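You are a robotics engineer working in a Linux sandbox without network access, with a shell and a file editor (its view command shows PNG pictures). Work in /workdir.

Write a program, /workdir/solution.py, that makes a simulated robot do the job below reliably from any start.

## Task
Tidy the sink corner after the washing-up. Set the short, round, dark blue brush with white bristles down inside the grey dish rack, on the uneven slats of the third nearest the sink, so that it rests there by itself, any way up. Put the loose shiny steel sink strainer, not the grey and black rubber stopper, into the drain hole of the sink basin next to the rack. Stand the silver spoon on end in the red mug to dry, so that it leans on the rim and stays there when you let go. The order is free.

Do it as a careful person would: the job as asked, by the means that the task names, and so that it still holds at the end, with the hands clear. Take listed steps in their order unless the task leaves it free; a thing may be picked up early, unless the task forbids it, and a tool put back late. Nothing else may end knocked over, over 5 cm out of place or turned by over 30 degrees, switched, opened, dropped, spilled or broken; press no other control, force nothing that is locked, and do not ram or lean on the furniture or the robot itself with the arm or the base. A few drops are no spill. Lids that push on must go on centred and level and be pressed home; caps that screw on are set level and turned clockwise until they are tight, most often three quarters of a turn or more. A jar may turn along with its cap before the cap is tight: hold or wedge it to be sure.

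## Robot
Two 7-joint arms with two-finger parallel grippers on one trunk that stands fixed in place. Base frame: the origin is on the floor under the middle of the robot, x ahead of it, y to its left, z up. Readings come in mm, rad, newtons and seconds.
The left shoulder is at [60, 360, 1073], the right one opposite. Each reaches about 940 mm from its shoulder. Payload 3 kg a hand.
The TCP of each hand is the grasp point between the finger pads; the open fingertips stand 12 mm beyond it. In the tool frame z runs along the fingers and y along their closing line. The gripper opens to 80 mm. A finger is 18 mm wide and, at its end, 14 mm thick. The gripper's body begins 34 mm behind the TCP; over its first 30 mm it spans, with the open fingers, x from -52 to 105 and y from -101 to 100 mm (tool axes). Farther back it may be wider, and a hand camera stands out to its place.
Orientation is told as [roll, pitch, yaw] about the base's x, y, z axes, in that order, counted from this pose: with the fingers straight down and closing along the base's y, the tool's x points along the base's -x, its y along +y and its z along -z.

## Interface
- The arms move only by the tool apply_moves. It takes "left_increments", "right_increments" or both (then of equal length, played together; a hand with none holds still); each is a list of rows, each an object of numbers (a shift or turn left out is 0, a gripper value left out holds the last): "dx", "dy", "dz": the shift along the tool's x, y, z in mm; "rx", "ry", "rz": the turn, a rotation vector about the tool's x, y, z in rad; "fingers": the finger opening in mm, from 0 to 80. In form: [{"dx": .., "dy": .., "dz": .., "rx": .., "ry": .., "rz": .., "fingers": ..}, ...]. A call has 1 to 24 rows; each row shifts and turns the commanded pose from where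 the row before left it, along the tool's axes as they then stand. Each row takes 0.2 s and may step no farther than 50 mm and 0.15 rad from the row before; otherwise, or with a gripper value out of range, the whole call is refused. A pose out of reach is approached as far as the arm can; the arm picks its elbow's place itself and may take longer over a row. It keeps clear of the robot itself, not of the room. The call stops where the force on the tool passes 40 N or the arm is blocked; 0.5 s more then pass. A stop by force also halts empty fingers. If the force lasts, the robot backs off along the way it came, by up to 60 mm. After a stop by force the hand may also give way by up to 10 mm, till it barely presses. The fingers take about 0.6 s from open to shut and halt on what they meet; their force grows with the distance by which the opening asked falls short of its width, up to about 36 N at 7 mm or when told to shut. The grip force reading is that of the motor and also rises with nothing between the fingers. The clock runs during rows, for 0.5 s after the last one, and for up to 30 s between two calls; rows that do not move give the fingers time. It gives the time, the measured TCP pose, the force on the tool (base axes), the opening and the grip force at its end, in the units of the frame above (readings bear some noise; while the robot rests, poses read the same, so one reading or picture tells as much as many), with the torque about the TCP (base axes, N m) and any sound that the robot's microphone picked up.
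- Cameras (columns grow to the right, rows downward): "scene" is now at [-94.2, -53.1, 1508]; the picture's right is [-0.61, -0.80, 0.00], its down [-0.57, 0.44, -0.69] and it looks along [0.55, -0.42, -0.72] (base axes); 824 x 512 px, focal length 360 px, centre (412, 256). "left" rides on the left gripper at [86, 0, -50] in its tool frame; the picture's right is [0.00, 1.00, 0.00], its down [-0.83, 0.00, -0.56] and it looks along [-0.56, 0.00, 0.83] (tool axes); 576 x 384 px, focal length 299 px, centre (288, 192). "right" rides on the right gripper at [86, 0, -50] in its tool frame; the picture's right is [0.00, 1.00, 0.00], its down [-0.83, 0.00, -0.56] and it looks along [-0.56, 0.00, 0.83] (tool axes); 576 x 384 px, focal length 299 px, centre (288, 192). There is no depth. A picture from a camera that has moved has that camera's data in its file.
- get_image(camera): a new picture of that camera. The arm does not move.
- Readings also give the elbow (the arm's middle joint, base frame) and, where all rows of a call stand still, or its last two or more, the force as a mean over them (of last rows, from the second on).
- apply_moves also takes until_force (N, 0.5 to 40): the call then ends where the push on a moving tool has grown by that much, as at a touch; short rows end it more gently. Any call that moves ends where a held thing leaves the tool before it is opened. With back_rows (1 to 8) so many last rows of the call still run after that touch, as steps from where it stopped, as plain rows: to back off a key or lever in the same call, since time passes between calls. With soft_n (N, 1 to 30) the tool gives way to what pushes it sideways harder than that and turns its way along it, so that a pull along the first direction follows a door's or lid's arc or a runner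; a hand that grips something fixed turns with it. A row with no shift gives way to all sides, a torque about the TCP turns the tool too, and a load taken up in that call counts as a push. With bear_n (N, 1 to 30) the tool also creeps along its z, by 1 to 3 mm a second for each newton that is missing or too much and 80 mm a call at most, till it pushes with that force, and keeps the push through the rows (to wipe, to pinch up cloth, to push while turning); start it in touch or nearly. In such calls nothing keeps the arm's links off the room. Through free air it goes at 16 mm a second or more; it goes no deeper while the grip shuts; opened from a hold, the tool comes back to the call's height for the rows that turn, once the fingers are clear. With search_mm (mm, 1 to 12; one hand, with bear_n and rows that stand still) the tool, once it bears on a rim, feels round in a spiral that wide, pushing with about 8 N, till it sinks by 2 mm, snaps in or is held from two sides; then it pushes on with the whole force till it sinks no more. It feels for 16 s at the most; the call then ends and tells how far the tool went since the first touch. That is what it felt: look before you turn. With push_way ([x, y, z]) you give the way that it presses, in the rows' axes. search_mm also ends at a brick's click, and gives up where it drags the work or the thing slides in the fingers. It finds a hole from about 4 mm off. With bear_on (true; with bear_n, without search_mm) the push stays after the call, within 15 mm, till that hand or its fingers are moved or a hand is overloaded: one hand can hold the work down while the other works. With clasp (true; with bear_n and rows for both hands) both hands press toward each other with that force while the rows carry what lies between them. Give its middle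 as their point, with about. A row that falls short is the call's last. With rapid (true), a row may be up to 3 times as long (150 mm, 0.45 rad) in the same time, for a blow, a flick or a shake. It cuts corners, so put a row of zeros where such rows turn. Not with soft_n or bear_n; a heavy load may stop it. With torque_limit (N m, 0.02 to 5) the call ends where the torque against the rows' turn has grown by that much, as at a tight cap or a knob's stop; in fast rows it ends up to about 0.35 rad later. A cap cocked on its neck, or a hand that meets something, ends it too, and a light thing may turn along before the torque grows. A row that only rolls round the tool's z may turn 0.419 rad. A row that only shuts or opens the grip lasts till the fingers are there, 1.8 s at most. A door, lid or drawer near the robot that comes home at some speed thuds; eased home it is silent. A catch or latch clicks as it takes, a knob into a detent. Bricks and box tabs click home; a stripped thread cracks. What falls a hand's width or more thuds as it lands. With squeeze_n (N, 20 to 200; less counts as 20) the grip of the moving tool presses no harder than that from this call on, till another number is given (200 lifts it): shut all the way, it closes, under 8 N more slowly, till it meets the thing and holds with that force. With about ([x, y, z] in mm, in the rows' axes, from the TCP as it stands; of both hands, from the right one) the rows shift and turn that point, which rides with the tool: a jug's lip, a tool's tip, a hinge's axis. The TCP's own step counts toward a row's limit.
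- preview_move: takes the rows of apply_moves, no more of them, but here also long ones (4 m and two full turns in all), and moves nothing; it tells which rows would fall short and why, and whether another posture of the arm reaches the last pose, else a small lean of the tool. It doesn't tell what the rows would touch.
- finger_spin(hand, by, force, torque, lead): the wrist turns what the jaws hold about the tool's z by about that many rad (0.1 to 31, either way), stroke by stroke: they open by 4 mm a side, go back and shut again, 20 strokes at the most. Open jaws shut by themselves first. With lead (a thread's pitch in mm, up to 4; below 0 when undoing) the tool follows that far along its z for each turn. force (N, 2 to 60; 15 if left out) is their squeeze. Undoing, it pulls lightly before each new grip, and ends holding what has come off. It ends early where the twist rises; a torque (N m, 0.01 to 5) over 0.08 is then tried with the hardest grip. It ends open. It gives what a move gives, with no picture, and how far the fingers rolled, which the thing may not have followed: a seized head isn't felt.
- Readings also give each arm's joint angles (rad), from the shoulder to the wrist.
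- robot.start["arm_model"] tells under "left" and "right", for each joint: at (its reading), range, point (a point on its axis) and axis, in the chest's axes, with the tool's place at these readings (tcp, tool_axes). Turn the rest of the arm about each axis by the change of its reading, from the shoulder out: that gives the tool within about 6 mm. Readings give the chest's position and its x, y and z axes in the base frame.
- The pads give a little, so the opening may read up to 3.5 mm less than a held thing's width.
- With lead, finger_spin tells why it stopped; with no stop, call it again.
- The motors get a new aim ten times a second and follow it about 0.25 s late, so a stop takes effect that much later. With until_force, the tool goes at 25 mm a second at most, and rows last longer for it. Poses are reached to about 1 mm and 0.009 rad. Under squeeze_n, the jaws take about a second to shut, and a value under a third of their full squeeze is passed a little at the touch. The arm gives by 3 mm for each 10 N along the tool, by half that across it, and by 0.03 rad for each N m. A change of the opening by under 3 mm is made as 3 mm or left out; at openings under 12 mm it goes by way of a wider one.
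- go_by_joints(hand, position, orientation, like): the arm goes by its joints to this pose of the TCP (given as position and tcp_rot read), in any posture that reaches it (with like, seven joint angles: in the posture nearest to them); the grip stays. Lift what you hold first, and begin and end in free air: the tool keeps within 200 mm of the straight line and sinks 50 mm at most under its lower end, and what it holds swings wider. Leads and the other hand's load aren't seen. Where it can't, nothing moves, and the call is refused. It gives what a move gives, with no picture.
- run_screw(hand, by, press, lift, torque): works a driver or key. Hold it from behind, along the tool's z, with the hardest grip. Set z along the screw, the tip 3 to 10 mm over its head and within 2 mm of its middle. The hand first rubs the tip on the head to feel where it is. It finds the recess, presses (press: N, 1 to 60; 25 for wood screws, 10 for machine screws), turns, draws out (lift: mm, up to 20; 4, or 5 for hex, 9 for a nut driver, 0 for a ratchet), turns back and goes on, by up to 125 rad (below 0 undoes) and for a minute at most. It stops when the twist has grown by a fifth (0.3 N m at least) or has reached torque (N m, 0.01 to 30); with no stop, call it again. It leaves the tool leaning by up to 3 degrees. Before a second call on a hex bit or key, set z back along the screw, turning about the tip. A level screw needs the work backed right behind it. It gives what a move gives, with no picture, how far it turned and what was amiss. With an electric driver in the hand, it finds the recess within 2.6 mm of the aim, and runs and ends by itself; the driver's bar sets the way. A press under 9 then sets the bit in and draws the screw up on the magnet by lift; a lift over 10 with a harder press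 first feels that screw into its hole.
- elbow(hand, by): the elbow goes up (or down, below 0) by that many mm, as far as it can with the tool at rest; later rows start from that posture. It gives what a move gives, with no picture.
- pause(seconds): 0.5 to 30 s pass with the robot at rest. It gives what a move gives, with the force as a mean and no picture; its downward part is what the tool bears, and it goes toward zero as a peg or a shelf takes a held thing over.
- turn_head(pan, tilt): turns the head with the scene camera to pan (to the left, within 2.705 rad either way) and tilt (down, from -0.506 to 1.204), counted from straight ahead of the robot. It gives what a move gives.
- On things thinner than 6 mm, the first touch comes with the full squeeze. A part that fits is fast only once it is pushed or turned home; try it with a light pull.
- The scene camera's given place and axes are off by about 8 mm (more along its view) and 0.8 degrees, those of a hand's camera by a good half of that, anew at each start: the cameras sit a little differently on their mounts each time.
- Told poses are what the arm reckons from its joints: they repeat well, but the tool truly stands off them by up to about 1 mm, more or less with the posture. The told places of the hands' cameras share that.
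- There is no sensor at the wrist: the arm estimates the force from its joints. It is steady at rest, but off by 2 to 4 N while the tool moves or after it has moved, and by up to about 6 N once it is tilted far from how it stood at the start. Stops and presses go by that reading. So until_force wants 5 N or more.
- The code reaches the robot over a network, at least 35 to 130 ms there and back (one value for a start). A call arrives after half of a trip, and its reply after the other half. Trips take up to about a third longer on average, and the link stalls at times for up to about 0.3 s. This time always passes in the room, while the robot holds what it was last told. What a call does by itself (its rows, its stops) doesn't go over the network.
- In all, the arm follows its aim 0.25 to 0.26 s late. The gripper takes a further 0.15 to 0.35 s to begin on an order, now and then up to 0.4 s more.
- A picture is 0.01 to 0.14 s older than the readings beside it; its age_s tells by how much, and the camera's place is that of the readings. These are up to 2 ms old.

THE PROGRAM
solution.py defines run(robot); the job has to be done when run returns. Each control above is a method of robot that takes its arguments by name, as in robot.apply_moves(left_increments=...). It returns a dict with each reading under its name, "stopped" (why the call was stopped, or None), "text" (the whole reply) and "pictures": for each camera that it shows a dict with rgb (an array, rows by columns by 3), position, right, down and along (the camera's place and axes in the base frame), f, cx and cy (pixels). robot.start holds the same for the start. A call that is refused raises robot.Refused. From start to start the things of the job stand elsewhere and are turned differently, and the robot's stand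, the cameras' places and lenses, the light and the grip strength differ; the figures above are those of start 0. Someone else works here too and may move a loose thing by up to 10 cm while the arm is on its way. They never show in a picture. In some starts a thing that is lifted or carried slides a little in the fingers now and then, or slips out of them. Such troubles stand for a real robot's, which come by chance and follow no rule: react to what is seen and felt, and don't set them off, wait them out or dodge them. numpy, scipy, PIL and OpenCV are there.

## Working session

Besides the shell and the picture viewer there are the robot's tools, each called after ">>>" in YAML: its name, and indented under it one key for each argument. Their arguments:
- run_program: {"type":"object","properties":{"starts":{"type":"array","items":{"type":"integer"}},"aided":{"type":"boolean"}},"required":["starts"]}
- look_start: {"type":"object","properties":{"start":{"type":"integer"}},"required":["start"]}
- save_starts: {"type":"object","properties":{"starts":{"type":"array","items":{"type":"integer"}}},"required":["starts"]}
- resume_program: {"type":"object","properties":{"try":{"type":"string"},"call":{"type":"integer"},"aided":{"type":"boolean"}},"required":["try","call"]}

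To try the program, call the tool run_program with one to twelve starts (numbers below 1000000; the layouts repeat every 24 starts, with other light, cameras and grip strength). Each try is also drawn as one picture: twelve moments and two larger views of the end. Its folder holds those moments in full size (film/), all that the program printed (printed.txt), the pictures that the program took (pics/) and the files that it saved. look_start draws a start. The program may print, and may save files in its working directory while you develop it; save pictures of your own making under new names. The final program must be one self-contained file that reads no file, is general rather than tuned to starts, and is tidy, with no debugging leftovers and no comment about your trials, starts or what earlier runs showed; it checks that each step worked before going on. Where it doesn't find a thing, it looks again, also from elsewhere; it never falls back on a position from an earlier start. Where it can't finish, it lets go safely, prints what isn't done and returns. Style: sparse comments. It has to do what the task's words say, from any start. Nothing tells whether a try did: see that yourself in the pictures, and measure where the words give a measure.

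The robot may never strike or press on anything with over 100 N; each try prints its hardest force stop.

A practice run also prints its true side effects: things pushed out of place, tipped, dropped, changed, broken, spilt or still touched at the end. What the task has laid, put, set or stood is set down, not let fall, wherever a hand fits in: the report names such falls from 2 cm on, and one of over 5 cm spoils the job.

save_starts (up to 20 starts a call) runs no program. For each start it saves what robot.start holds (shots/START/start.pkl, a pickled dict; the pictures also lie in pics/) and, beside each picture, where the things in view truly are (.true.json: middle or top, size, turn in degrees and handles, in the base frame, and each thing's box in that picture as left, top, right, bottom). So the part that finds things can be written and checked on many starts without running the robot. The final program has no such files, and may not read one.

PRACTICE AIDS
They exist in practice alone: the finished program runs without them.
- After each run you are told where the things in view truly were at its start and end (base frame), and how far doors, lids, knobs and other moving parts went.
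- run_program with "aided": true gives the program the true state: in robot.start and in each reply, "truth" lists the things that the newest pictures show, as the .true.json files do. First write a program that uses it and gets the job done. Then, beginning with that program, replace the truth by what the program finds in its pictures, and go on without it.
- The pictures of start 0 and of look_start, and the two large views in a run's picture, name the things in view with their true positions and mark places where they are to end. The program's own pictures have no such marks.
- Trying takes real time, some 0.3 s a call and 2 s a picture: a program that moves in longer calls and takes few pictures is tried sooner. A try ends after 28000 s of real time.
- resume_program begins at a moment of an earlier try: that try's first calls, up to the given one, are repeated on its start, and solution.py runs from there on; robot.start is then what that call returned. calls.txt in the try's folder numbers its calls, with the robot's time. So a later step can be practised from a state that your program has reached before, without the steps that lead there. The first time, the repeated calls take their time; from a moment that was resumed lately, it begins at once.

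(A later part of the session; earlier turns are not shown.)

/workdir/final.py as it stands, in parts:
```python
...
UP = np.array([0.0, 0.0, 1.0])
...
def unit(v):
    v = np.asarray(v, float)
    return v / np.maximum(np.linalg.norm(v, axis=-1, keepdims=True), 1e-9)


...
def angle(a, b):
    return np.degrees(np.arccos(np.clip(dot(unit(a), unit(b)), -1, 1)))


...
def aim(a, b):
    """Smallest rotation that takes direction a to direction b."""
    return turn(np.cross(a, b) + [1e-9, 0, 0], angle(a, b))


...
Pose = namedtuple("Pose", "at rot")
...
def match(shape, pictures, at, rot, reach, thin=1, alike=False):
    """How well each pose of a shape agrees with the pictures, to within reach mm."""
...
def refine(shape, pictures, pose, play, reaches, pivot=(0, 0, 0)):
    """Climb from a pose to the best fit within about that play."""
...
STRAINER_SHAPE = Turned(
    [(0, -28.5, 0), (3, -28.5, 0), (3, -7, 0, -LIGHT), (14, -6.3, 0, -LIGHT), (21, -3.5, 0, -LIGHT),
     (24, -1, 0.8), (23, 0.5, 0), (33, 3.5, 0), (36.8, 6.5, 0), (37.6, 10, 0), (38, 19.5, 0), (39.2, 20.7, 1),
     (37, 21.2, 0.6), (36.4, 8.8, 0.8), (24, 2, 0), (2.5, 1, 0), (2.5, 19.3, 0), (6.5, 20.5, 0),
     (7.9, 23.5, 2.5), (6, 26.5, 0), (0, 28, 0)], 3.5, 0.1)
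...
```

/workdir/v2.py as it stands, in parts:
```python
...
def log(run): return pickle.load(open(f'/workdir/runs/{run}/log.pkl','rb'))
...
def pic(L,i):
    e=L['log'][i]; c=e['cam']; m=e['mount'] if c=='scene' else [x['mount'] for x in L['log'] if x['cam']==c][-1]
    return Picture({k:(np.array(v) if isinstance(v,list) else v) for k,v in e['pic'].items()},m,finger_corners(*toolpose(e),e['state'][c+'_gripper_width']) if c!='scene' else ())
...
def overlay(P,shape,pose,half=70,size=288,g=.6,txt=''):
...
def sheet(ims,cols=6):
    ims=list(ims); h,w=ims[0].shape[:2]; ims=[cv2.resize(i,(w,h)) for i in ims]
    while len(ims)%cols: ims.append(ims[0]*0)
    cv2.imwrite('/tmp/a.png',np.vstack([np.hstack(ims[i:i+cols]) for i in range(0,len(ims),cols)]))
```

>>> run_program:
  starts: [100,101,102,107,110,111]
  aided: true

```text
start 100: the program ran to its end; ended at 281 s after 183 calls; force stops 0; side effects: none; picture: runs/032_start100/film.png
truly, at the start (base frame, mm): palm brush middle [917.0, -251.0, 958.0], turned -6.0 degrees; dish rack top [769.0, 64.0, 941.0], turned -90.0 degrees; basket strainer middle [921.0, -345.0, 951.0], turned -89.0 degrees; basket drain hole top [659.0, -299.0, 728.0], turned -90.0 degrees; spoon middle [484.0, 241.0, 919.0], turned 117.0 degrees; mug middle [413.0, 7.0, 957.0], turned -68.0 degrees; pull-down spray head middle [736.0, -319.0, 1147.0], slid to -0.0 (shut 0.0, open 75.0); spray button middle [740.0, -335.0, 1134.0], slid to -0.0 (shut 0.0, open 2.0); dish rack middle [789.0, 165.0, 979.0], turned -90.0 degrees; tap spout middle [841.0, -421.0, 1252.0], turned to -45.1 degrees (shut -45.0, open 48.0)
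truly, at the end (base frame, mm): palm brush middle [917.0, -251.0, 958.0], turned -6.0 degrees; dish rack top [769.0, 64.0, 941.0], turned -90.0 degrees; basket strainer middle [921.0, -345.0, 951.0], turned -89.0 degrees; basket drain hole top [659.0, -299.0, 728.0], turned -90.0 degrees; spoon middle [484.0, 241.0, 919.0], turned 117.0 degrees; tea towel middle [581.0, 475.0, 913.0], its own corners [[455.0, 565.0, 911.0], [453.0, 559.0, 913.0], [463.0, 560.0, 914.0], [464.0, 563.0, 916.0]], 26% lying open
truly, parts that move: pull-down spray head slides from 0 (shut) to 75 (open) mm: -0 at the start, -0 to -0 on the way, -0 at the end; spray button slides from 0 (shut) to 2 (open) mm: -0 at the start, -0 to -0 on the way, -0 at the end; tap spout turns from -45 (shut) to 48 (open) degrees: -45.1 at the start, -45.1 to -45.1 on the way, -45.1 at the end; brush soap button slides from 0 (shut) to 6 (open) mm: -0 at the start, -0 to -0 on the way, -0 at the end; tap lever turns from 0 (shut) to 42 (open) degrees: -0 at the start, -0 to -0 on the way, -0 at the end; tap heat knob turns from 0 (shut) to 90 (open) degrees: -0 at the start, -0 to -0 on the way, -0 at the end
strainer: no way to take hold of the strainer
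strainer: no way to take hold of the strainer
strainer: no way to take hold of the strainer
strainer: no way to take hold of the strainer
strainer: no way to take hold of the strainer
strainer: no way to take hold of the strainer
strainer: no way to take hold of the strainer
strainer: no way to take hold of the strainer
strainer: no way to take hold of the strainer
strainer: no way to take hold of the strainer
strainer: no way to take hold of the strainer
strainer: no way to take hold of the strainer
strainer: no way to take hold of the strainer
strainer: no way to take hold of the strainer
strainer: no way to take hold of the strainer
strainer: no way to take hold of the strainer
strainer: no way to take hold of the strainer
strainer: no way to take hold of the strainer
strainer: no way to take hold of the strainer
strainer: no way to take hold of the strainer
Not done: the strainer is not in the drain.

start 101: the program ran to its end; ended at 559 s after 377 calls; force stops 0; side effects: strainer was dropped, not set down; basket strainer was let fall 9 cm into its place; picture: runs/032_start101/film.png
truly, at the start (base frame, mm): palm brush middle [867.0, -301.0, 958.0], turned -6.0 degrees; dish rack top [719.0, 14.0, 941.0], turned -90.0 degrees; basket strainer middle [871.0, -395.0, 951.0], turned -89.0 degrees; basket drain hole top [609.0, -349.0, 728.0], turned -90.0 degrees; spoon middle [400.0, 268.0, 919.0], turned -168.0 degrees; pull-down spray head middle [686.0, -369.0, 1147.0], slid to -0.0 (shut 0.0, open 75.0); mug middle [386.0, 45.0, 957.0], turned 66.0 degrees; dish rack middle [739.0, 115.0, 979.0], turned -90.0 degrees; tea towel middle [531.0, 425.0, 913.0], its own corners [[405.0, 515.0, 911.0], [403.0, 509.0, 913.0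], [413.0, 510.0, 914.0], [414.0, 513.0, 916.0]], 26% lying open; brush soap button middle [872.0, -254.0, 957.0], slid to -0.0 (shut 0.0, open 6.0); disposer stopper middle [842.0, -176.0, 930.0], turned -90.0 degrees; rack cutlery cup middle [912.0, -8.0, 969.0], turned -90.0 degrees
truly, at the end (base frame, mm): palm brush middle [867.0, -301.0, 958.0], turned -6.0 degrees; dish rack top [719.0, 14.0, 941.0], turned -90.0 degrees; basket strainer middle [599.0, -349.0, 754.0], turned 74.0 degrees; basket drain hole top [609.0, -349.0, 728.0], turned -90.0 degrees; spoon middle [400.0, 268.0, 919.0], turned -168.0 degrees; tea towel middle [531.0, 425.0, 913.0], its own corners [[405.0, 515.0, 911.0], [403.0, 509.0, 913.0], [413.0, 510.0, 914.0], [414.0, 513.0, 916.0]], 26% lying open
truly, parts that move: pull-down spray head slides from 0 (shut) to 75 (open) mm: -0 at the start, -0 to -0 on the way, -0 at the end; brush soap button slides from 0 (shut) to 6 (open) mm: -0 at the start, -0 to -0 on the way, -0 at the end; tap spout turns from -45 (shut) to 48 (open) degrees: -45.1 at the start, -45.1 to -45.1 on the way, -45.1 at the end; tap lever turns from 0 (shut) to 42 (open) degrees: -0 at the start, -0 to -0 on the way, -0 at the end; tap heat knob turns from 0 (shut) to 90 (open) degrees: -0 at the start, -0 to -0 on the way, -0 at the end
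strainer: no way to take hold of the strainer
strainer: no way to take hold of the strainer
strainer: no way to take hold of the strainer
strainer: no way to take hold of the strainer
strainer: no way to take hold of the strainer
strainer: no way to take hold of the strainer
strainer: no way to take hold of the strainer
strainer: the strainer has slipped out of the fingers
strainer: the strainer was not found
strainer: the strainer was not found
strainer: the strainer was not found
Not done: the strainer is not in the drain.

start 102: the program ran to its end; ended at 721 s after 490 calls; force stops 0; side effects: none; picture: runs/032_start102/film.png
truly, at the start (base frame, mm): palm brush middle [767.0, -451.0, 958.0], turned -6.0 degrees; dish rack top [619.0, -136.0, 941.0], turned -90.0 degrees; basket strainer middle [771.0, -545.0, 951.0], turned -89.0 degrees; basket drain hole top [509.0, -499.0, 728.0], turned -90.0 degrees; spoon middle [273.0, 51.0, 919.0], turned -103.0 degrees; red mug top [323.0, -116.0, 917.0], turned -23.0 degrees; mug middle [339.0, -123.0, 957.0], turned -23.0 degrees; pull-down spray head middle [586.0, -519.0, 1147.0], slid to -0.0 (shut 0.0, open 75.0); dish rack middle [639.0, -35.0, 979.0], turned -90.0 degrees; tea towel middle [431.0, 275.0, 913.0], its own corners [[305.0, 365.0, 911.0], [303.0, 359.0, 913.0], [313.0, 360.0, 914.0], [314.0, 363.0, 916.0]], 26% lying open
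truly, at the end (base frame, mm): palm brush middle [767.0, -451.0, 958.0], turned -6.0 degrees; dish rack top [619.0, -136.0, 941.0], turned -90.0 degrees; basket strainer middle [507.0, -497.0, 760.0], turned 140.0 degrees; basket drain hole top [509.0, -499.0, 728.0], turned -90.0 degrees; spoon middle [273.0, 51.0, 919.0], turned -103.0 degrees; red mug top [323.0, -116.0, 917.0], turned -23.0 degrees; pull-down spray head middle [586.0, -519.0, 1147.0], slid to -0.0 (shut 0.0, open 75.0); tap spout middle [691.0, -621.0, 1252.0], turned to -45.1 degrees (shut -45.0, open 48.0)
truly, parts that move: pull-down spray head slides from 0 (shut) to 75 (open) mm: -0 at the start, -0 to -0 on the way, -0 at the end; tap spout turns from -45 (shut) to 48 (open) degrees: -45.1 at the start, -45.1 to -45.1 on the way, -45.1 at the end; brush soap button slides from 0 (shut) to 6 (open) mm: -0 at the start, -0 to -0 on the way, -0 at the end; tap lever turns from 0 (shut) to 42 (open) degrees: -0 at the start, -0 to -0 on the way, -0 at the end; tap heat knob turns from 0 (shut) to 90 (open) degrees: -0 at the start, -0 to -0 on the way, -0 at the end; left sink cupboard door turns from 0 (shut) to 108 (open) degrees: 0 at the start, 0 to 0 on the way, 0 at the end
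strainer: the strainer has slipped out of the fingers
strainer: the strainer has slipped out of the fingers
strainer: the strainer has slipped out of the fingers
strainer: the strainer has slipped out of the fingers
strainer: the strainer was not found
strainer: the strainer was not found
strainer: the strainer was not found
strainer: the strainer was not found
Not done: the strainer is not in the drain.

start 107: the program ran to its end; ended at 587 s after 405 calls; force stops 0; side effects: strainer was dropped, not set down; basket strainer was let fall 12 cm into its place; picture: runs/032_start107/film.png
truly, at the start (base frame, mm): palm brush middle [767.0, -401.0, 958.0], turned -6.0 degrees; dish rack top [619.0, -86.0, 941.0], turned -90.0 degrees; basket strainer middle [771.0, -495.0, 951.0], turned -89.0 degrees; basket drain hole top [509.0, -449.0, 728.0], turned -90.0 degrees; spoon middle [292.0, 139.0, 919.0], turned 154.0 degrees; pull-down spray head middle [586.0, -469.0, 1147.0], slid to -0.0 (shut 0.0, open 75.0); dish rack middle [639.0, 15.0, 979.0], turned -90.0 degrees; mug middle [269.0, -151.0, 957.0], turned 126.0 degrees; tap spout middle [691.0, -571.0, 1252.0], turned to -45.1 degrees (shut -45.0, open 48.0); rack cutlery cup middle [812.0, -108.0, 969.0], turned -90.0 degrees; tea towel middle [431.0, 325.0, 913.0], its own corners [[305.0, 415.0, 911.0], [303.0, 409.0, 913.0], [313.0, 410.0, 914.0], [314.0, 413.0, 916.0]], 26% lying open; disposer stopper middle [742.0, -276.0, 930.0], turned -90.0 degrees
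truly, at the end (base frame, mm): palm brush middle [767.0, -401.0, 958.0], turned -6.0 degrees; dish rack top [619.0, -86.0, 941.0], turned -90.0 degrees; basket strainer middle [506.0, -424.0, 765.0], turned -170.0 degrees; basket drain hole top [509.0, -449.0, 728.0], turned -90.0 degrees; spoon middle [292.0, 139.0, 919.0], turned 154.0 degrees; pull-down spray head middle [586.0, -469.0, 1147.0], slid to -0.0 (shut 0.0, open 75.0); tap spout middle [691.0, -571.0, 1252.0], turned to -45.1 degrees (shut -45.0, open 48.0); tea towel middle [431.0, 325.0, 913.0], its own corners [[305.0, 415.0, 911.0], [303.0, 409.0, 913.0], [313.0, 410.0, 914.0], [314.0, 413.0, 916.0]], 26% lying open
truly, parts that move: pull-down spray head slides from 0 (shut) to 75 (open) mm: -0 at the start, -0 to -0 on the way, -0 at the end; tap spout turns from -45 (shut) to 48 (open) degrees: -45.1 at the start, -45.1 to -45.1 on the way, -45.1 at the end; brush soap button slides from 0 (shut) to 6 (open) mm: -0 at the start, -0 to -0 on the way, -0 at the end; tap lever turns from 0 (shut) to 42 (open) degrees: -0 at the start, -0 to -0 on the way, -0 at the end; tap heat knob turns from 0 (shut) to 90 (open) degrees: -0 at the start, -0 to -0 on the way, -0 at the end; left sink cupboard door turns from 0 (shut) to 108 (open) degrees: 0 at the start, 0 to 0 on the way, 0 at the end; spray button slides from 0 (shut) to 2 (open) mm: -0 at the start, -0 to -0 on the way, -0 at the end
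strainer: the strainer has slipped out of the fingers
strainer: the strainer has slipped out of the fingers
strainer: the strainer was not found
strainer: the strainer was not found
strainer: the strainer was not found
strainer: the strainer was not found
Not done: the strainer is not in the drain.

start 110: the program ran to its end; ended at 259 s after 168 calls; force stops 0; side effects: none; picture: runs/032_start110/film.png
truly, at the start (base frame, mm): palm brush middle [917.0, -351.0, 958.0], turned -6.0 degrees; dish rack top [769.0, -36.0, 941.0], turned -90.0 degrees; basket strainer middle [921.0, -445.0, 951.0], turned -89.0 degrees; basket drain hole top [659.0, -399.0, 728.0], turned -90.0 degrees; spoon middle [418.0, 243.0, 919.0], turned -93.0 degrees; pull-down spray head middle [736.0, -419.0, 1147.0], slid to -0.0 (shut 0.0, open 75.0); tap spout middle [841.0, -521.0, 1252.0], turned to -45.1 degrees (shut -45.0, open 48.0); dish rack middle [789.0, 65.0, 979.0], turned -90.0 degrees; mug middle [436.0, -52.0, 957.0], turned -87.0 degrees; tea towel middle [581.0, 375.0, 913.0], its own corners [[455.0, 465.0, 911.0], [453.0, 459.0, 913.0], [463.0, 460.0, 914.0], [464.0, 463.0, 916.0]], 26% lying open
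truly, at the end (base frame, mm): palm brush middle [917.0, -351.0, 958.0], turned -6.0 degrees; dish rack top [769.0, -36.0, 941.0], turned -90.0 degrees; basket strainer middle [921.0, -445.0, 951.0], turned -89.0 degrees; basket drain hole top [659.0, -399.0, 728.0], turned -90.0 degrees; spoon middle [418.0, 243.0, 919.0], turned -93.0 degrees
truly, parts that move: pull-down spray head slides from 0 (shut) to 75 (open) mm: -0 at the start, -0 to -0 on the way, -0 at the end; tap spout turns from -45 (shut) to 48 (open) degrees: -45.1 at the start, -45.1 to -45.1 on the way, -45.1 at the end; brush soap button slides from 0 (shut) to 6 (open) mm: -0 at the start, -0 to -0 on the way, -0 at the end; tap lever turns from 0 (shut) to 42 (open) degrees: -0 at the start, -0 to -0 on the way, -0 at the end; tap heat knob turns from 0 (shut) to 90 (open) degrees: -0 at the start, -0 to -0 on the way, -0 at the end
strainer: no way to take hold of the strainer
strainer: no way to take hold of the strainer
strainer: no way to take hold of the strainer
strainer: no way to take hold of the strainer
strainer: no way to take hold of the strainer
strainer: no way to take hold of the strainer
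strainer: no way to take hold of the strainer
strainer: no way to take hold of the strainer
strainer: no way to take hold of the strainer
strainer: no way to take hold of the strainer
strainer: no way to take hold of the strainer
strainer: no way to take hold of the strainer
strainer: no way to take hold of the strainer
strainer: no way to take hold of the strainer
strainer: no way to take hold of the strainer
strainer: no way to take hold of the strainer
strainer: no way to take hold of the strainer
strainer: no way to take hold of the strainer
strainer: no way to take hold of the strainer
strainer: no way to take hold of the strainer
Not done: the strainer is not in the drain.

start 111: the program ran to its end; ended at 508 s after 359 calls; force stops 0; side effects: strainer was dropped, not set down; basket strainer was let fall 14 cm into its place; picture: runs/032_start111/film.png
truly, at the start (base frame, mm): palm brush middle [767.0, -502.0, 958.0], turned -6.0 degrees; dish rack top [619.0, -186.0, 941.0], turned -90.0 degrees; basket strainer middle [771.0, -595.0, 951.0], turned -89.0 degrees; basket drain hole top [508.0, -549.0, 728.0], turned -90.0 degrees; spoon middle [336.0, 30.0, 919.0], turned 159.0 degrees; pull-down spray head middle [586.0, -569.0, 1147.0], slid to -0.0 (shut 0.0, open 75.0); dish rack middle [639.0, -86.0, 979.0], turned -90.0 degrees; tap spout middle [691.0, -671.0, 1252.0], turned to -45.1 degrees (shut -45.0, open 48.0); mug middle [260.0, -110.0, 957.0], turned 170.0 degrees; rack cutlery cup middle [812.0, -208.0, 969.0], turned -90.0 degrees; tea towel middle [431.0, 225.0, 913.0], its own corners [[305.0, 315.0, 911.0], [303.0, 309.0, 913.0], [313.0, 310.0, 914.0], [314.0, 313.0, 916.0]], 26% lying open
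truly, at the end (base frame, mm): palm brush middle [767.0, -502.0, 958.0], turned -6.0 degrees; dish rack top [619.0, -186.0, 941.0], turned -90.0 degrees; basket strainer middle [520.0, -529.0, 765.0], turned -19.0 degrees; basket drain hole top [508.0, -549.0, 728.0], turned -90.0 degrees; spoon middle [336.0, 30.0, 919.0], turned 159.0 degrees; pull-down spray head middle [586.0, -569.0, 1147.0], slid to -0.0 (shut 0.0, open 75.0); tap spout middle [691.0, -671.0, 1252.0], turned to -45.1 degrees (shut -45.0, open 48.0)
truly, parts that move: pull-down spray head slides from 0 (shut) to 75 (open) mm: -0 at the start, -0 to -0 on the way, -0 at the end; tap spout turns from -45 (shut) to 48 (open) degrees: -45.1 at the start, -45.1 to -45.1 on the way, -45.1 at the end; brush soap button slides from 0 (shut) to 6 (open) mm: -0 at the start, -0 to -0 on the way, -0 at the end; tap lever turns from 0 (shut) to 42 (open) degrees: -0 at the start, -0 to -0 on the way, -0 at the end; tap heat knob turns from 0 (shut) to 90 (open) degrees: -0 at the start, -0 to -0 on the way, -0 at the end; spray button slides from 0 (shut) to 2 (open) mm: -0 at the start, -0 to -0 on the way, -0 at the end
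strainer: the strainer has slipped out of the fingers
strainer: the strainer was not found
strainer: the strainer was not found
strainer: the strainer was not found
strainer: the strainer was not found
Not done: the strainer is not in the drain.
```

```bash
cd /workdir && for s in 101 102 107 111; do echo == $s; grep -v 'confirm \|NONE' runs/032_start$s/dev.txt | cut -c1-150 | sed -n '10,200p' | awk '/seek/{n++; if(n>4) next} /DROP/{n=0} /RESTS/{n=0} {print}'; done; grep -l "slipped" runs/0[12]*/printed.txt | while read f; do echo $f $(grep slipped $f | cut -d: -f1); done
```

```text
== 101
53 seek strainer [10, 11] [261. -46. 952.] tilt 45.0 0.35 err [-0.9  0.5  1.1] 2d 1.7s
65 seek strainer [12, 13] [262. -46. 951.] tilt 45.0 0.39 err [-0.1  0.1 -0.2] 1d 1.4s
65 RESTS [262.2 -46.4 951. ] 44 fit [262.1 -46.3 950.8] 45.0 0.39
75 seek strainer [14, 15] [262. -46. 951.] tilt 44.0 0.38 err [-0.   0.4 -0. ] 1d 0.8s
75 RESTS [262.2 -46.4 951. ] 44 fit [262.2 -46.  951. ] 44.0 0.38
85 seek strainer [16, 17] [262. -46. 952.] tilt 45.0 0.36 err [-0.2  0.6  0.9] 1d 1.1s
85 RESTS [262.2 -46.4 951. ] 44 fit [262.  -45.8 951.9] 45.0 0.36
93 seek strainer [18, 19] [262. -46. 951.] tilt 44.0 0.39 err [-0.2  0.2 -0.1] 1d 1.0s
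93 RESTS [262.2 -46.4 951. ] 44 fit [262.  -46.2 950.9] 44.0 0.39
103 seek strainer [20, 21] [262. -46. 952.] tilt 45.0 0.35 err [-0.2  0.1  0.9] 1d 0.7s
103 RESTS [262.2 -46.4 951. ] 44 fit [262.  -46.3 951.9] 45.0 0.35
113 seek strainer [22, 23] [262. -46. 951.] tilt 45.0 0.38 err [-0.3  0.2  0. ] 1d 0.9s
113 RESTS [262.2 -46.4 951. ] 44 fit [262.  -46.2 951. ] 45.0 0.38
123 seek strainer [24, 25] [262. -46. 951.] tilt 45.0 0.39 err [-0.2  0.1  0.3] 1d 0.7s
123 RESTS [262.2 -46.4 951. ] 44 fit [262.  -46.3 951.3] 45.0 0.39
132 seek strainer [26, 27] [262. -46. 951.] tilt 44.0 0.36 err [-0.3  0.5  0.3] 1d 0.8s
132 RESTS [262.2 -46.4 951. ] 44 fit [261.9 -45.9 951.3] 44.0 0.36
132   strainer_grasp r [-54.8  90.1   0.6  -0.3] gap 1.7 cost 33.7 
136   ROUTE [31.   5.6] 6.0 0.4s
149   load 30  [21.2 -0.  11.8] w 14.8 err [-0.4 -0.1 -0.3] 1d
149   ROUTE [-3.8 25.3] -4.0 1.6s
165 DROP from [-63.1  44.  912. ] 110.0
177 TROUBLE check_grip the strainer has slipped out of the fingers w 24.1
187 seek strainer [31, 32] [ -5.   4. 755.] tilt 12.0 0.19 err [4.4 4.4 1.3] 63d 1.4s
198 seek strainer [31, 32, 33, 34] [ -6.   3. 756.] tilt 7.0 0.16 err [3.7 3.9 2.1] 58d 2.3s
206 seek strainer [35, 36] [ -2.   0. 753.] tilt 42.0 0.19 err [ 7.6  0.6 -0.8] 10d 1.7s
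213 seek strainer [37, 38] [-183.  -68.  783.] tilt 69.0 0.16 err [-173.3  -67.9   29.2] 21d 1.2s
257 mount left 3 [-7.2 -4.9 -0.1 -2.3  1.7  3.8]
559 end
== 102
58 seek strainer [11, 12] [262. -47. 953.] tilt 45.0 0.35 err [0.1 0.2 2.2] 1d 1.4s
72 seek strainer [13, 14] [262. -47. 951.] tilt 44.0 0.41 err [ 0.  -0.   0.5] 1d 1.6s
72 RESTS [262. -47. 951.] 44 fit [262.  -47.1 951.5] 44.0 0.41
72   strainer_grasp r [-47.7  98.    0.   -0.1] gap 8.1 cost 10.0 
77   ROUTE [37.1 13.8] 14.0 0.5s
91   load 17  [18.8 -0.  11.8] w 14.5 err [1.5 0.  0.2] 1d
91   ROUTE [12.3 28.5] 12.0 1.6s
104 DROP from [ 54.9  34.5 914.9] 117.0
117 TROUBLE check_grip the strainer has slipped out of the fingers w 24.1
130 seek strainer [18, 19] [ 54.  73. 784.] tilt 47.0 0.47 err [-0.1 -0.3  0.5] 1d 1.5s
130 RESTS [ 54.  73. 783.] 47 fit [ 53.9  72.7 783.5] 47.0 0.47
130   strainer_grasp r [  -0.  -120.     0.5   -0.4] gap 11.1 cost 1.3 
149   load 22  [ 0.3  0.  19.3] w 14.9 err [ 0.3 -0.7  0. ] 2d
157 DROP from [-59.1  49.2 944.2] 61.0
167 TROUBLE check_grip the strainer has slipped out of the fingers w 24.1
177 seek strainer [23, 24] [ -6.   0. 760.] tilt 4.0 0.19 err [-95.  -31.9 -23.6] 52d 1.5s
192 seek strainer [23, 24, 25, 26] [ -5.   1. 757.] tilt 1.0 0.16 err [-94.4 -31.4 -27.1] 48d 2.7s
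202 seek strainer [27, 28] [ 90.  33. 783.] tilt 47.0 0.43 err [ 0.5  0.7 -1.4] 2d 1.8s
214 seek strainer [29, 30] [ 89.  32. 784.] tilt 47.0 0.47 err [-0.3  0.4 -0. ] 2d 1.4s
214 RESTS [ 89.  32. 784.] 47 fit [ 88.7  32.3 784. ] 47.0 0.47
214   strainer_grasp r [  -0.  -128.3    0.4   -0.4] gap 10.5 cost 1.4 
234   load 33  [ 0.2  0.  19.3] w 14.5 err [-0.4 -1.4  0.4] 2d
241 DROP from [  0.7  71.4 973.4] 85.0
255 TROUBLE check_grip the strainer has slipped out of the fingers w 24.1
267 seek strainer [34, 35] [-69.  -3. 783.] tilt 42.0 0.31 err [-0.6  0.1  0.9] 1d 1.5s
274 seek strainer [34, 35, 36, 37] [-68.  -3. 783.] tilt 42.0 0.42 err [-0.4  0.3  1. ] 1d 2.4s
274 RESTS [-68.  -3. 782.] 42 fit [-68.4  -2.8 783. ] 42.0 0.42
274   strainer_grasp r [-13.4  27.3   0.    0.7] gap 9.9 cost 2.8 
296   load 40  [ 6.1  0.  19.6] w 14.9 err [-1.7 -0.8  1. ] 1d
303 DROP from [ 89.4  56.8 953.2] 98.0
316 TROUBLE check_grip the strainer has slipped out of the fingers w 24.1
325 seek strainer [41, 42] [ -4.  -0. 728.] tilt 2.0 0.24 err [ -1.7  -1.4 -31.5] 178d 1.4s
335 seek strainer [41, 42, 43, 44] [ -6.   0. 737.] tilt 8.0 0.19 err [ -4.2  -0.5 -22.9] 173d 2.4s
345 seek strainer [45, 46] [ -1.   0. 739.] tilt 16.0 0.27 err [  0.6  -0.5 -21. ] 162d 0.8s
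356 seek strainer [47, 48] [ -1.   5. 737.] tilt 14.0 0.21 err [  1.3   4.4 -23.2] 168d 0.7s
721 end
== 107
57 seek strainer [10, 11] [263. -46. 950.] tilt 44.0 0.38 err [ 0.6  0.1 -0.6] 1d 1.5s
69 seek strainer [12, 13] [262. -46. 951.] tilt 44.0 0.4 err [0.2 0.4 0. ] 1d 1.3s
69 RESTS [262.1 -46.6 951. ] 44 fit [262.3 -46.2 951. ] 44.0 0.4
69   strainer_grasp r [-49.9  96.2   0.3  -0.2] gap 7.7 cost 11.1 
73   ROUTE [34.6 13.9] 14.0 0.4s
86   load 16  [20.2 -0.  10.8] w 14.8 err [ 0.4 -0.4  0.4] 2d
86   ROUTE [13.7 28.2] 14.0 1.5s
92 DROP from [ 72.8  12.  943.7] 79.0
101 TROUBLE check_grip the strainer has slipped out of the fingers w 24.0
113 seek strainer [17, 18] [ 54.  68. 783.] tilt 47.0 0.46 err [-0.6  0.2 -0.3] 0d 1.5s
113 RESTS [ 55.1  67.4 783. ] 47 fit [ 54.5  67.6 782.7] 47.0 0.46
113   strainer_grasp r [   0.  -126.9    0.6   -0.6] gap 12.0 cost 1.4 
132   load 21  [-0.3 -0.  20.3] w 15.2 err [-0.3 -0.1 -0.7] 2d
139 DROP from [ 69.   37.8 932.1] 80.0
153 TROUBLE check_grip the strainer has slipped out of the fingers w 24.0
163 seek strainer [22, 23] [  1.  -7. 759.] tilt 13.0 0.17 err [  3.7 -31.7  -5.8] 75d 1.9s
177 seek strainer [22, 23, 24, 25] [  3.  -3. 737.] tilt 7.0 0.12 err [  6.1 -27.2 -27.6] 81d 2.8s
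195 seek strainer [26, 27] [ -1.   2. 763.] tilt 8.0 0.18 err [  1.7 -22.7  -2.2] 84d 1.8s
208 seek strainer [28, 29] [ 128. -188.  939.] tilt 153.0 0.21 err [ 131.  -212.4  173.6] 117d 1.2s
228 DEVIATES [1.08, 0.13, -1.57, 2.54, -0.21, -0.16, -1.85] [0.01, -0.01, 0.04, 0.0, 0.2, 0.0, -0.17]
284 mount left 3 [-2.  -2.6 -4.8  6.3  5.  -5.6]
308 DEVIATES [-0.38, 0.16, 0.16, 2.77, -0.36, -0.23, 0.17] [-0.16, 0.0, 0.2, 0.01, 0.21, 0.01, -0.18]
420 DEVIATES [1.31, -0.64, -1.62, 2.73, 0.46, -0.06, -2.78] [-0.01, -0.01, -0.03, 0.01, -0.18, -0.0, 0.15]
420 DEVIATES [1.44, -0.76, -1.78, 2.69, 0.55, -0.13, -2.86] [-0.01, -0.0, -0.05, 0.02, -0.26, -0.01, 0.21]
422 DEVIATES [1.47, -0.8, -1.84, 2.67, 0.58, -0.17, -2.89] [-0.01, 0.01, -0.06, 0.03, -0.3, 0.0, 0.24]
587 end
== 111
59 seek strainer [10, 11] [262. -47. 951.] tilt 44.0 0.4 err [ 1.2  0.1 -0.2] 1d 1.5s
72 seek strainer [12, 13] [262. -46. 952.] tilt 44.0 0.4 err [0.7 0.8 0.6] 1d 1.4s
72 RESTS [261.3 -46.7 951. ] 44 fit [262.  -45.9 951.6] 44.0 0.4
72   strainer_grasp r [-47.6  96.9   0.1  -0.2] gap 8.0 cost 8.4 
90   load 16  [18.6  0.  12.3] w 14.2 err [-5.  -1.  13.5] 2d
100 DROP from [ 76.4  36.5 948.5] 58.0
109 TROUBLE check_grip the strainer has slipped out of the fingers w 24.1
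119 seek strainer [17, 18] [ -1.  -6. 736.] tilt 12.0 0.18 err [-11.5 -25.1 -29.1] 82d 1.4s
132 seek strainer [17, 18, 19, 20] [  0.  -5. 738.] tilt 12.0 0.14 err [-10.1 -24.5 -26.7] 80d 3.0s
143 seek strainer [21, 22] [ -5. -12. 760.] tilt 33.0 0.16 err [-15.7 -31.5  -5.3] 120d 1.9s
154 seek strainer [23, 24] [247. -45. 949.] tilt 49.0 0.16 err [236.3 -63.9 183.8] 43d 1.3s
508 end
runs/018_start52/printed.txt spoon
runs/018_start62/printed.txt strainer
runs/019_start49/printed.txt spoon
runs/019_start54/printed.txt strainer
runs/019_start56/printed.txt spoon spoon
runs/029_start102/printed.txt strainer
runs/029_start103/printed.txt spoon
runs/029_start109/printed.txt spoon
runs/029_start111/printed.txt strainer strainer
```

```bash
cd /workdir && cat t25.py | head -60; cat v2.py | head -50
```

```text
exec(open('/workdir/v2.py').read())
import types
def mkbody(start,L,i):
    st=pickle.load(open(f'/workdir/shots/{start%24}/start.pkl','rb'))
    rb=types.SimpleNamespace(start=st)
    b=Body(rb); b.state.update(L['log'][i]['state'])
    b.room=Room(L['D'])
    T={t.name:t for t in (BRUSH,STRAINER,SPOON,MUG,STOPPER)}
    pl={T[n]:Pose(*p) for n,p in L['log'][i]['places'].items()}
    for t,p in pl.items(): b.room.things[t]=t.solids(p)
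    return b,pl
if __name__=='__main__':
    L=log('019_start56'); b,pl=mkbody(56,L,38)
    sp=pl[SPOON]; print(sp.at-b.room.drain,sp.rot, pl[MUG].at-b.room.drain, pl[MUG].rot[:,0])
    arm=b.arms['right']
    ahead=unit(flat(sp.rot[:,0]))
    for tilt in (0,10,20,32,42):
        side=np.cross(UP,ahead); along=turn(side,-tilt)@np.cross(side,ahead); rot=square(along,side*-1)
        low=np.abs(rot[2])@[9,22,12]; p=flat(sp.at+ahead*-32-8*along)+UP*(910+low+1)
        own=np.vstack([HAND_BALLS,FINGER_BALLS+[0,12,0,0]])
        c=p+own[:,:3]@rot.T
        g=b.room.gap(c,[SPOON])-own[:,3]
        print(tilt,along,rot[:,0],g.round(0))
import sys,pickle,time,glob,os
for f in ('a_motion','b_vision','things','c_job','d_job'): exec(open(f'/workdir/src/{f}.py').read())
np.set_printoptions(suppress=True,precision=1,linewidth=170)
def runs(pat): return sorted(os.path.basename(os.path.dirname(f)) for f in glob.glob(f'/workdir/runs/{pat}*/log.pkl'))
def log(run): return pickle.load(open(f'/workdir/runs/{run}/log.pkl','rb'))
def toolpose(e):
    s=e['state']; c=e['cam']; return np.array(s[c+'_position']),Rotation.from_euler('xyz',s[c+'_tcp_rot']).as_matrix()@TOOL_DOWN
def pic(L,i):
    e=L['log'][i]; c=e['cam']; m=e['mount'] if c=='scene' else [x['mount'] for x in L['log'] if x['cam']==c][-1]
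    return Picture({k:(np.array(v) if isinstance(v,list) else v) for k,v in e['pic'].items()},m,finger_corners(*toolpose(e),e['state'][c+'_gripper_width']) if c!='scene' else ())
def tagged(L,w): return [i for i,e in enumerate(L['log']) if w in e['tag']]
def draw(P,shape=None,pose=None,scale=1.,g=.7,txt=''):
    rgb=np.asarray(P.data['rgb']); im=cv2.resize((255*np.clip(rgb[:,:,::-1]/np.percentile(rgb,99.5),0,1)**g).astype(np.uint8),None,fx=scale,fy=scale,interpolation=cv2.INTER_CUBIC if scale>1 else cv2.INTER_AREA)
    if shape:
        for _,f,look in shape.seen(P.eye,pose[0][None],pose[1][None],True):
            for p in P.project(pose[0]+look.points@f[0].T)*scale:
                if np.abs(p).max()<5000: cv2.circle(im,(int(p[0]),int(p[1])),1,(0,255,0),-1)
    cv2.putText(im,txt,(3,12),0,.45,(0,255,255),1); return im
def overlay(P,shape,pose,half=70,size=288,g=.6,txt=''):
    pose=Pose(*pose[:2]); uv=P.project(pose.at); z=(pose.at-P.eye)@P.axes[:,2]; s=size/(2*half*P.f/max(z,60))
    M=np.array([[-s,0,size/2+s*(uv[0]-.5)],[0,-s,size/2+s*(uv[1]-.5)]])
    rgb=np.asarray(P.data['rgb']); im=cv2.warpAffine((255*np.clip(rgb[:,:,::-1]/np.percentile(rgb,99),0,1)**g).astype(np.uint8),M,(size,size),flags=cv2.INTER_CUBIC)
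    for _,f,look in shape.seen(P.eye,pose.at[None],pose.rot[None],True) if shape else ():
        for p in (P.project(pose.at+look.points@f[0].T)-.5)@M[:,:2].T+M[:,2]:
            if 0<=p[0]<size-1 and 0<=p[1]<size-1: im[int(round(p[1])),int(round(p[0]))]=(0,255,0)
    cv2.putText(im,txt,(3,12),0,.4,(0,255,255),1)
    return im
def sheet(ims,cols=6):
    ims=list(ims); h,w=ims[0].shape[:2]; ims=[cv2.resize(i,(w,h)) for i in ims]
    while len(ims)%cols: ims.append(ims[0]*0)
    cv2.imwrite('/tmp/a.png',np.vstack([np.hstack(ims[i:i+cols]) for i in range(0,len(ims),cols)]))
```

```bash
cd /workdir && cat > t50.py <<'E'
exec(open('t25.py').read().split("if __name__")[0])
def tstr(e):
    t=e['known']['basket strainer']; C=np.array(t['centre']); return Pose(C,aim(UP,unit(np.array(t['handles'][0])-C)))
if __name__=='__main__':
  ims=[]
  for run,idx in (('032_start101',(31,32,33,34)),('032_start102',(41,42,43,44)),('032_start107',(22,23,24,25)),('032_start111',(17,18,19,20))):
    L=log(run)
    for i in idx:
        T=tstr(L['log'][i]); 
        ims.append(overlay(pic(L,i),STRAINER_SHAPE if i==idx[-1] else None,T,80,300,txt=f'{run[-3:]} {i}'))
    print(run,T.at-L['D'],angle(T.rot[:,2],UP),T.rot[:,2]*100,[round(match(STRAINER_SHAPE,[pic(L,i)],T.at[None],T.rot[None],1,alike=True)[0],2) for i in idx], refine(STRAINER_SHAPE,[pic(L,i) for i in idx[:2]],T,(2,2,2,4,4,0),(1.5,1,.5)).score)
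  sheet(ims,4)
E
python t50.py
```

```text
032_start101 [ -9.8  -0.4 754. ] 52.16779163841374 [ 74.5 -26.3  61.3] [np.float64(0.33), np.float64(0.31), np.float64(0.28), np.float64(0.33)] 0.29736418135681253
032_start102 [ -2.   1. 760.] 177.51044707800088 [  0.    4.3 -99.9] [np.float64(0.27), np.float64(0.35), np.float64(0.27), np.float64(0.34)] 0.3605654344026295
032_start107 [ -2.9  24.4 765. ] 87.54721789670054 [ 17.1 -98.4   4.3] [np.float64(0.23), np.float64(0.36), np.float64(0.28), np.float64(0.33)] 0.33332538521715177
032_start111 [ 10.3  19.3 765. ] 87.49383140442598 [-39.4 -91.8   4.4] [np.float64(0.36), np.float64(0.23), np.float64(0.36), np.float64(0.33)] 0.34054008029856125
```

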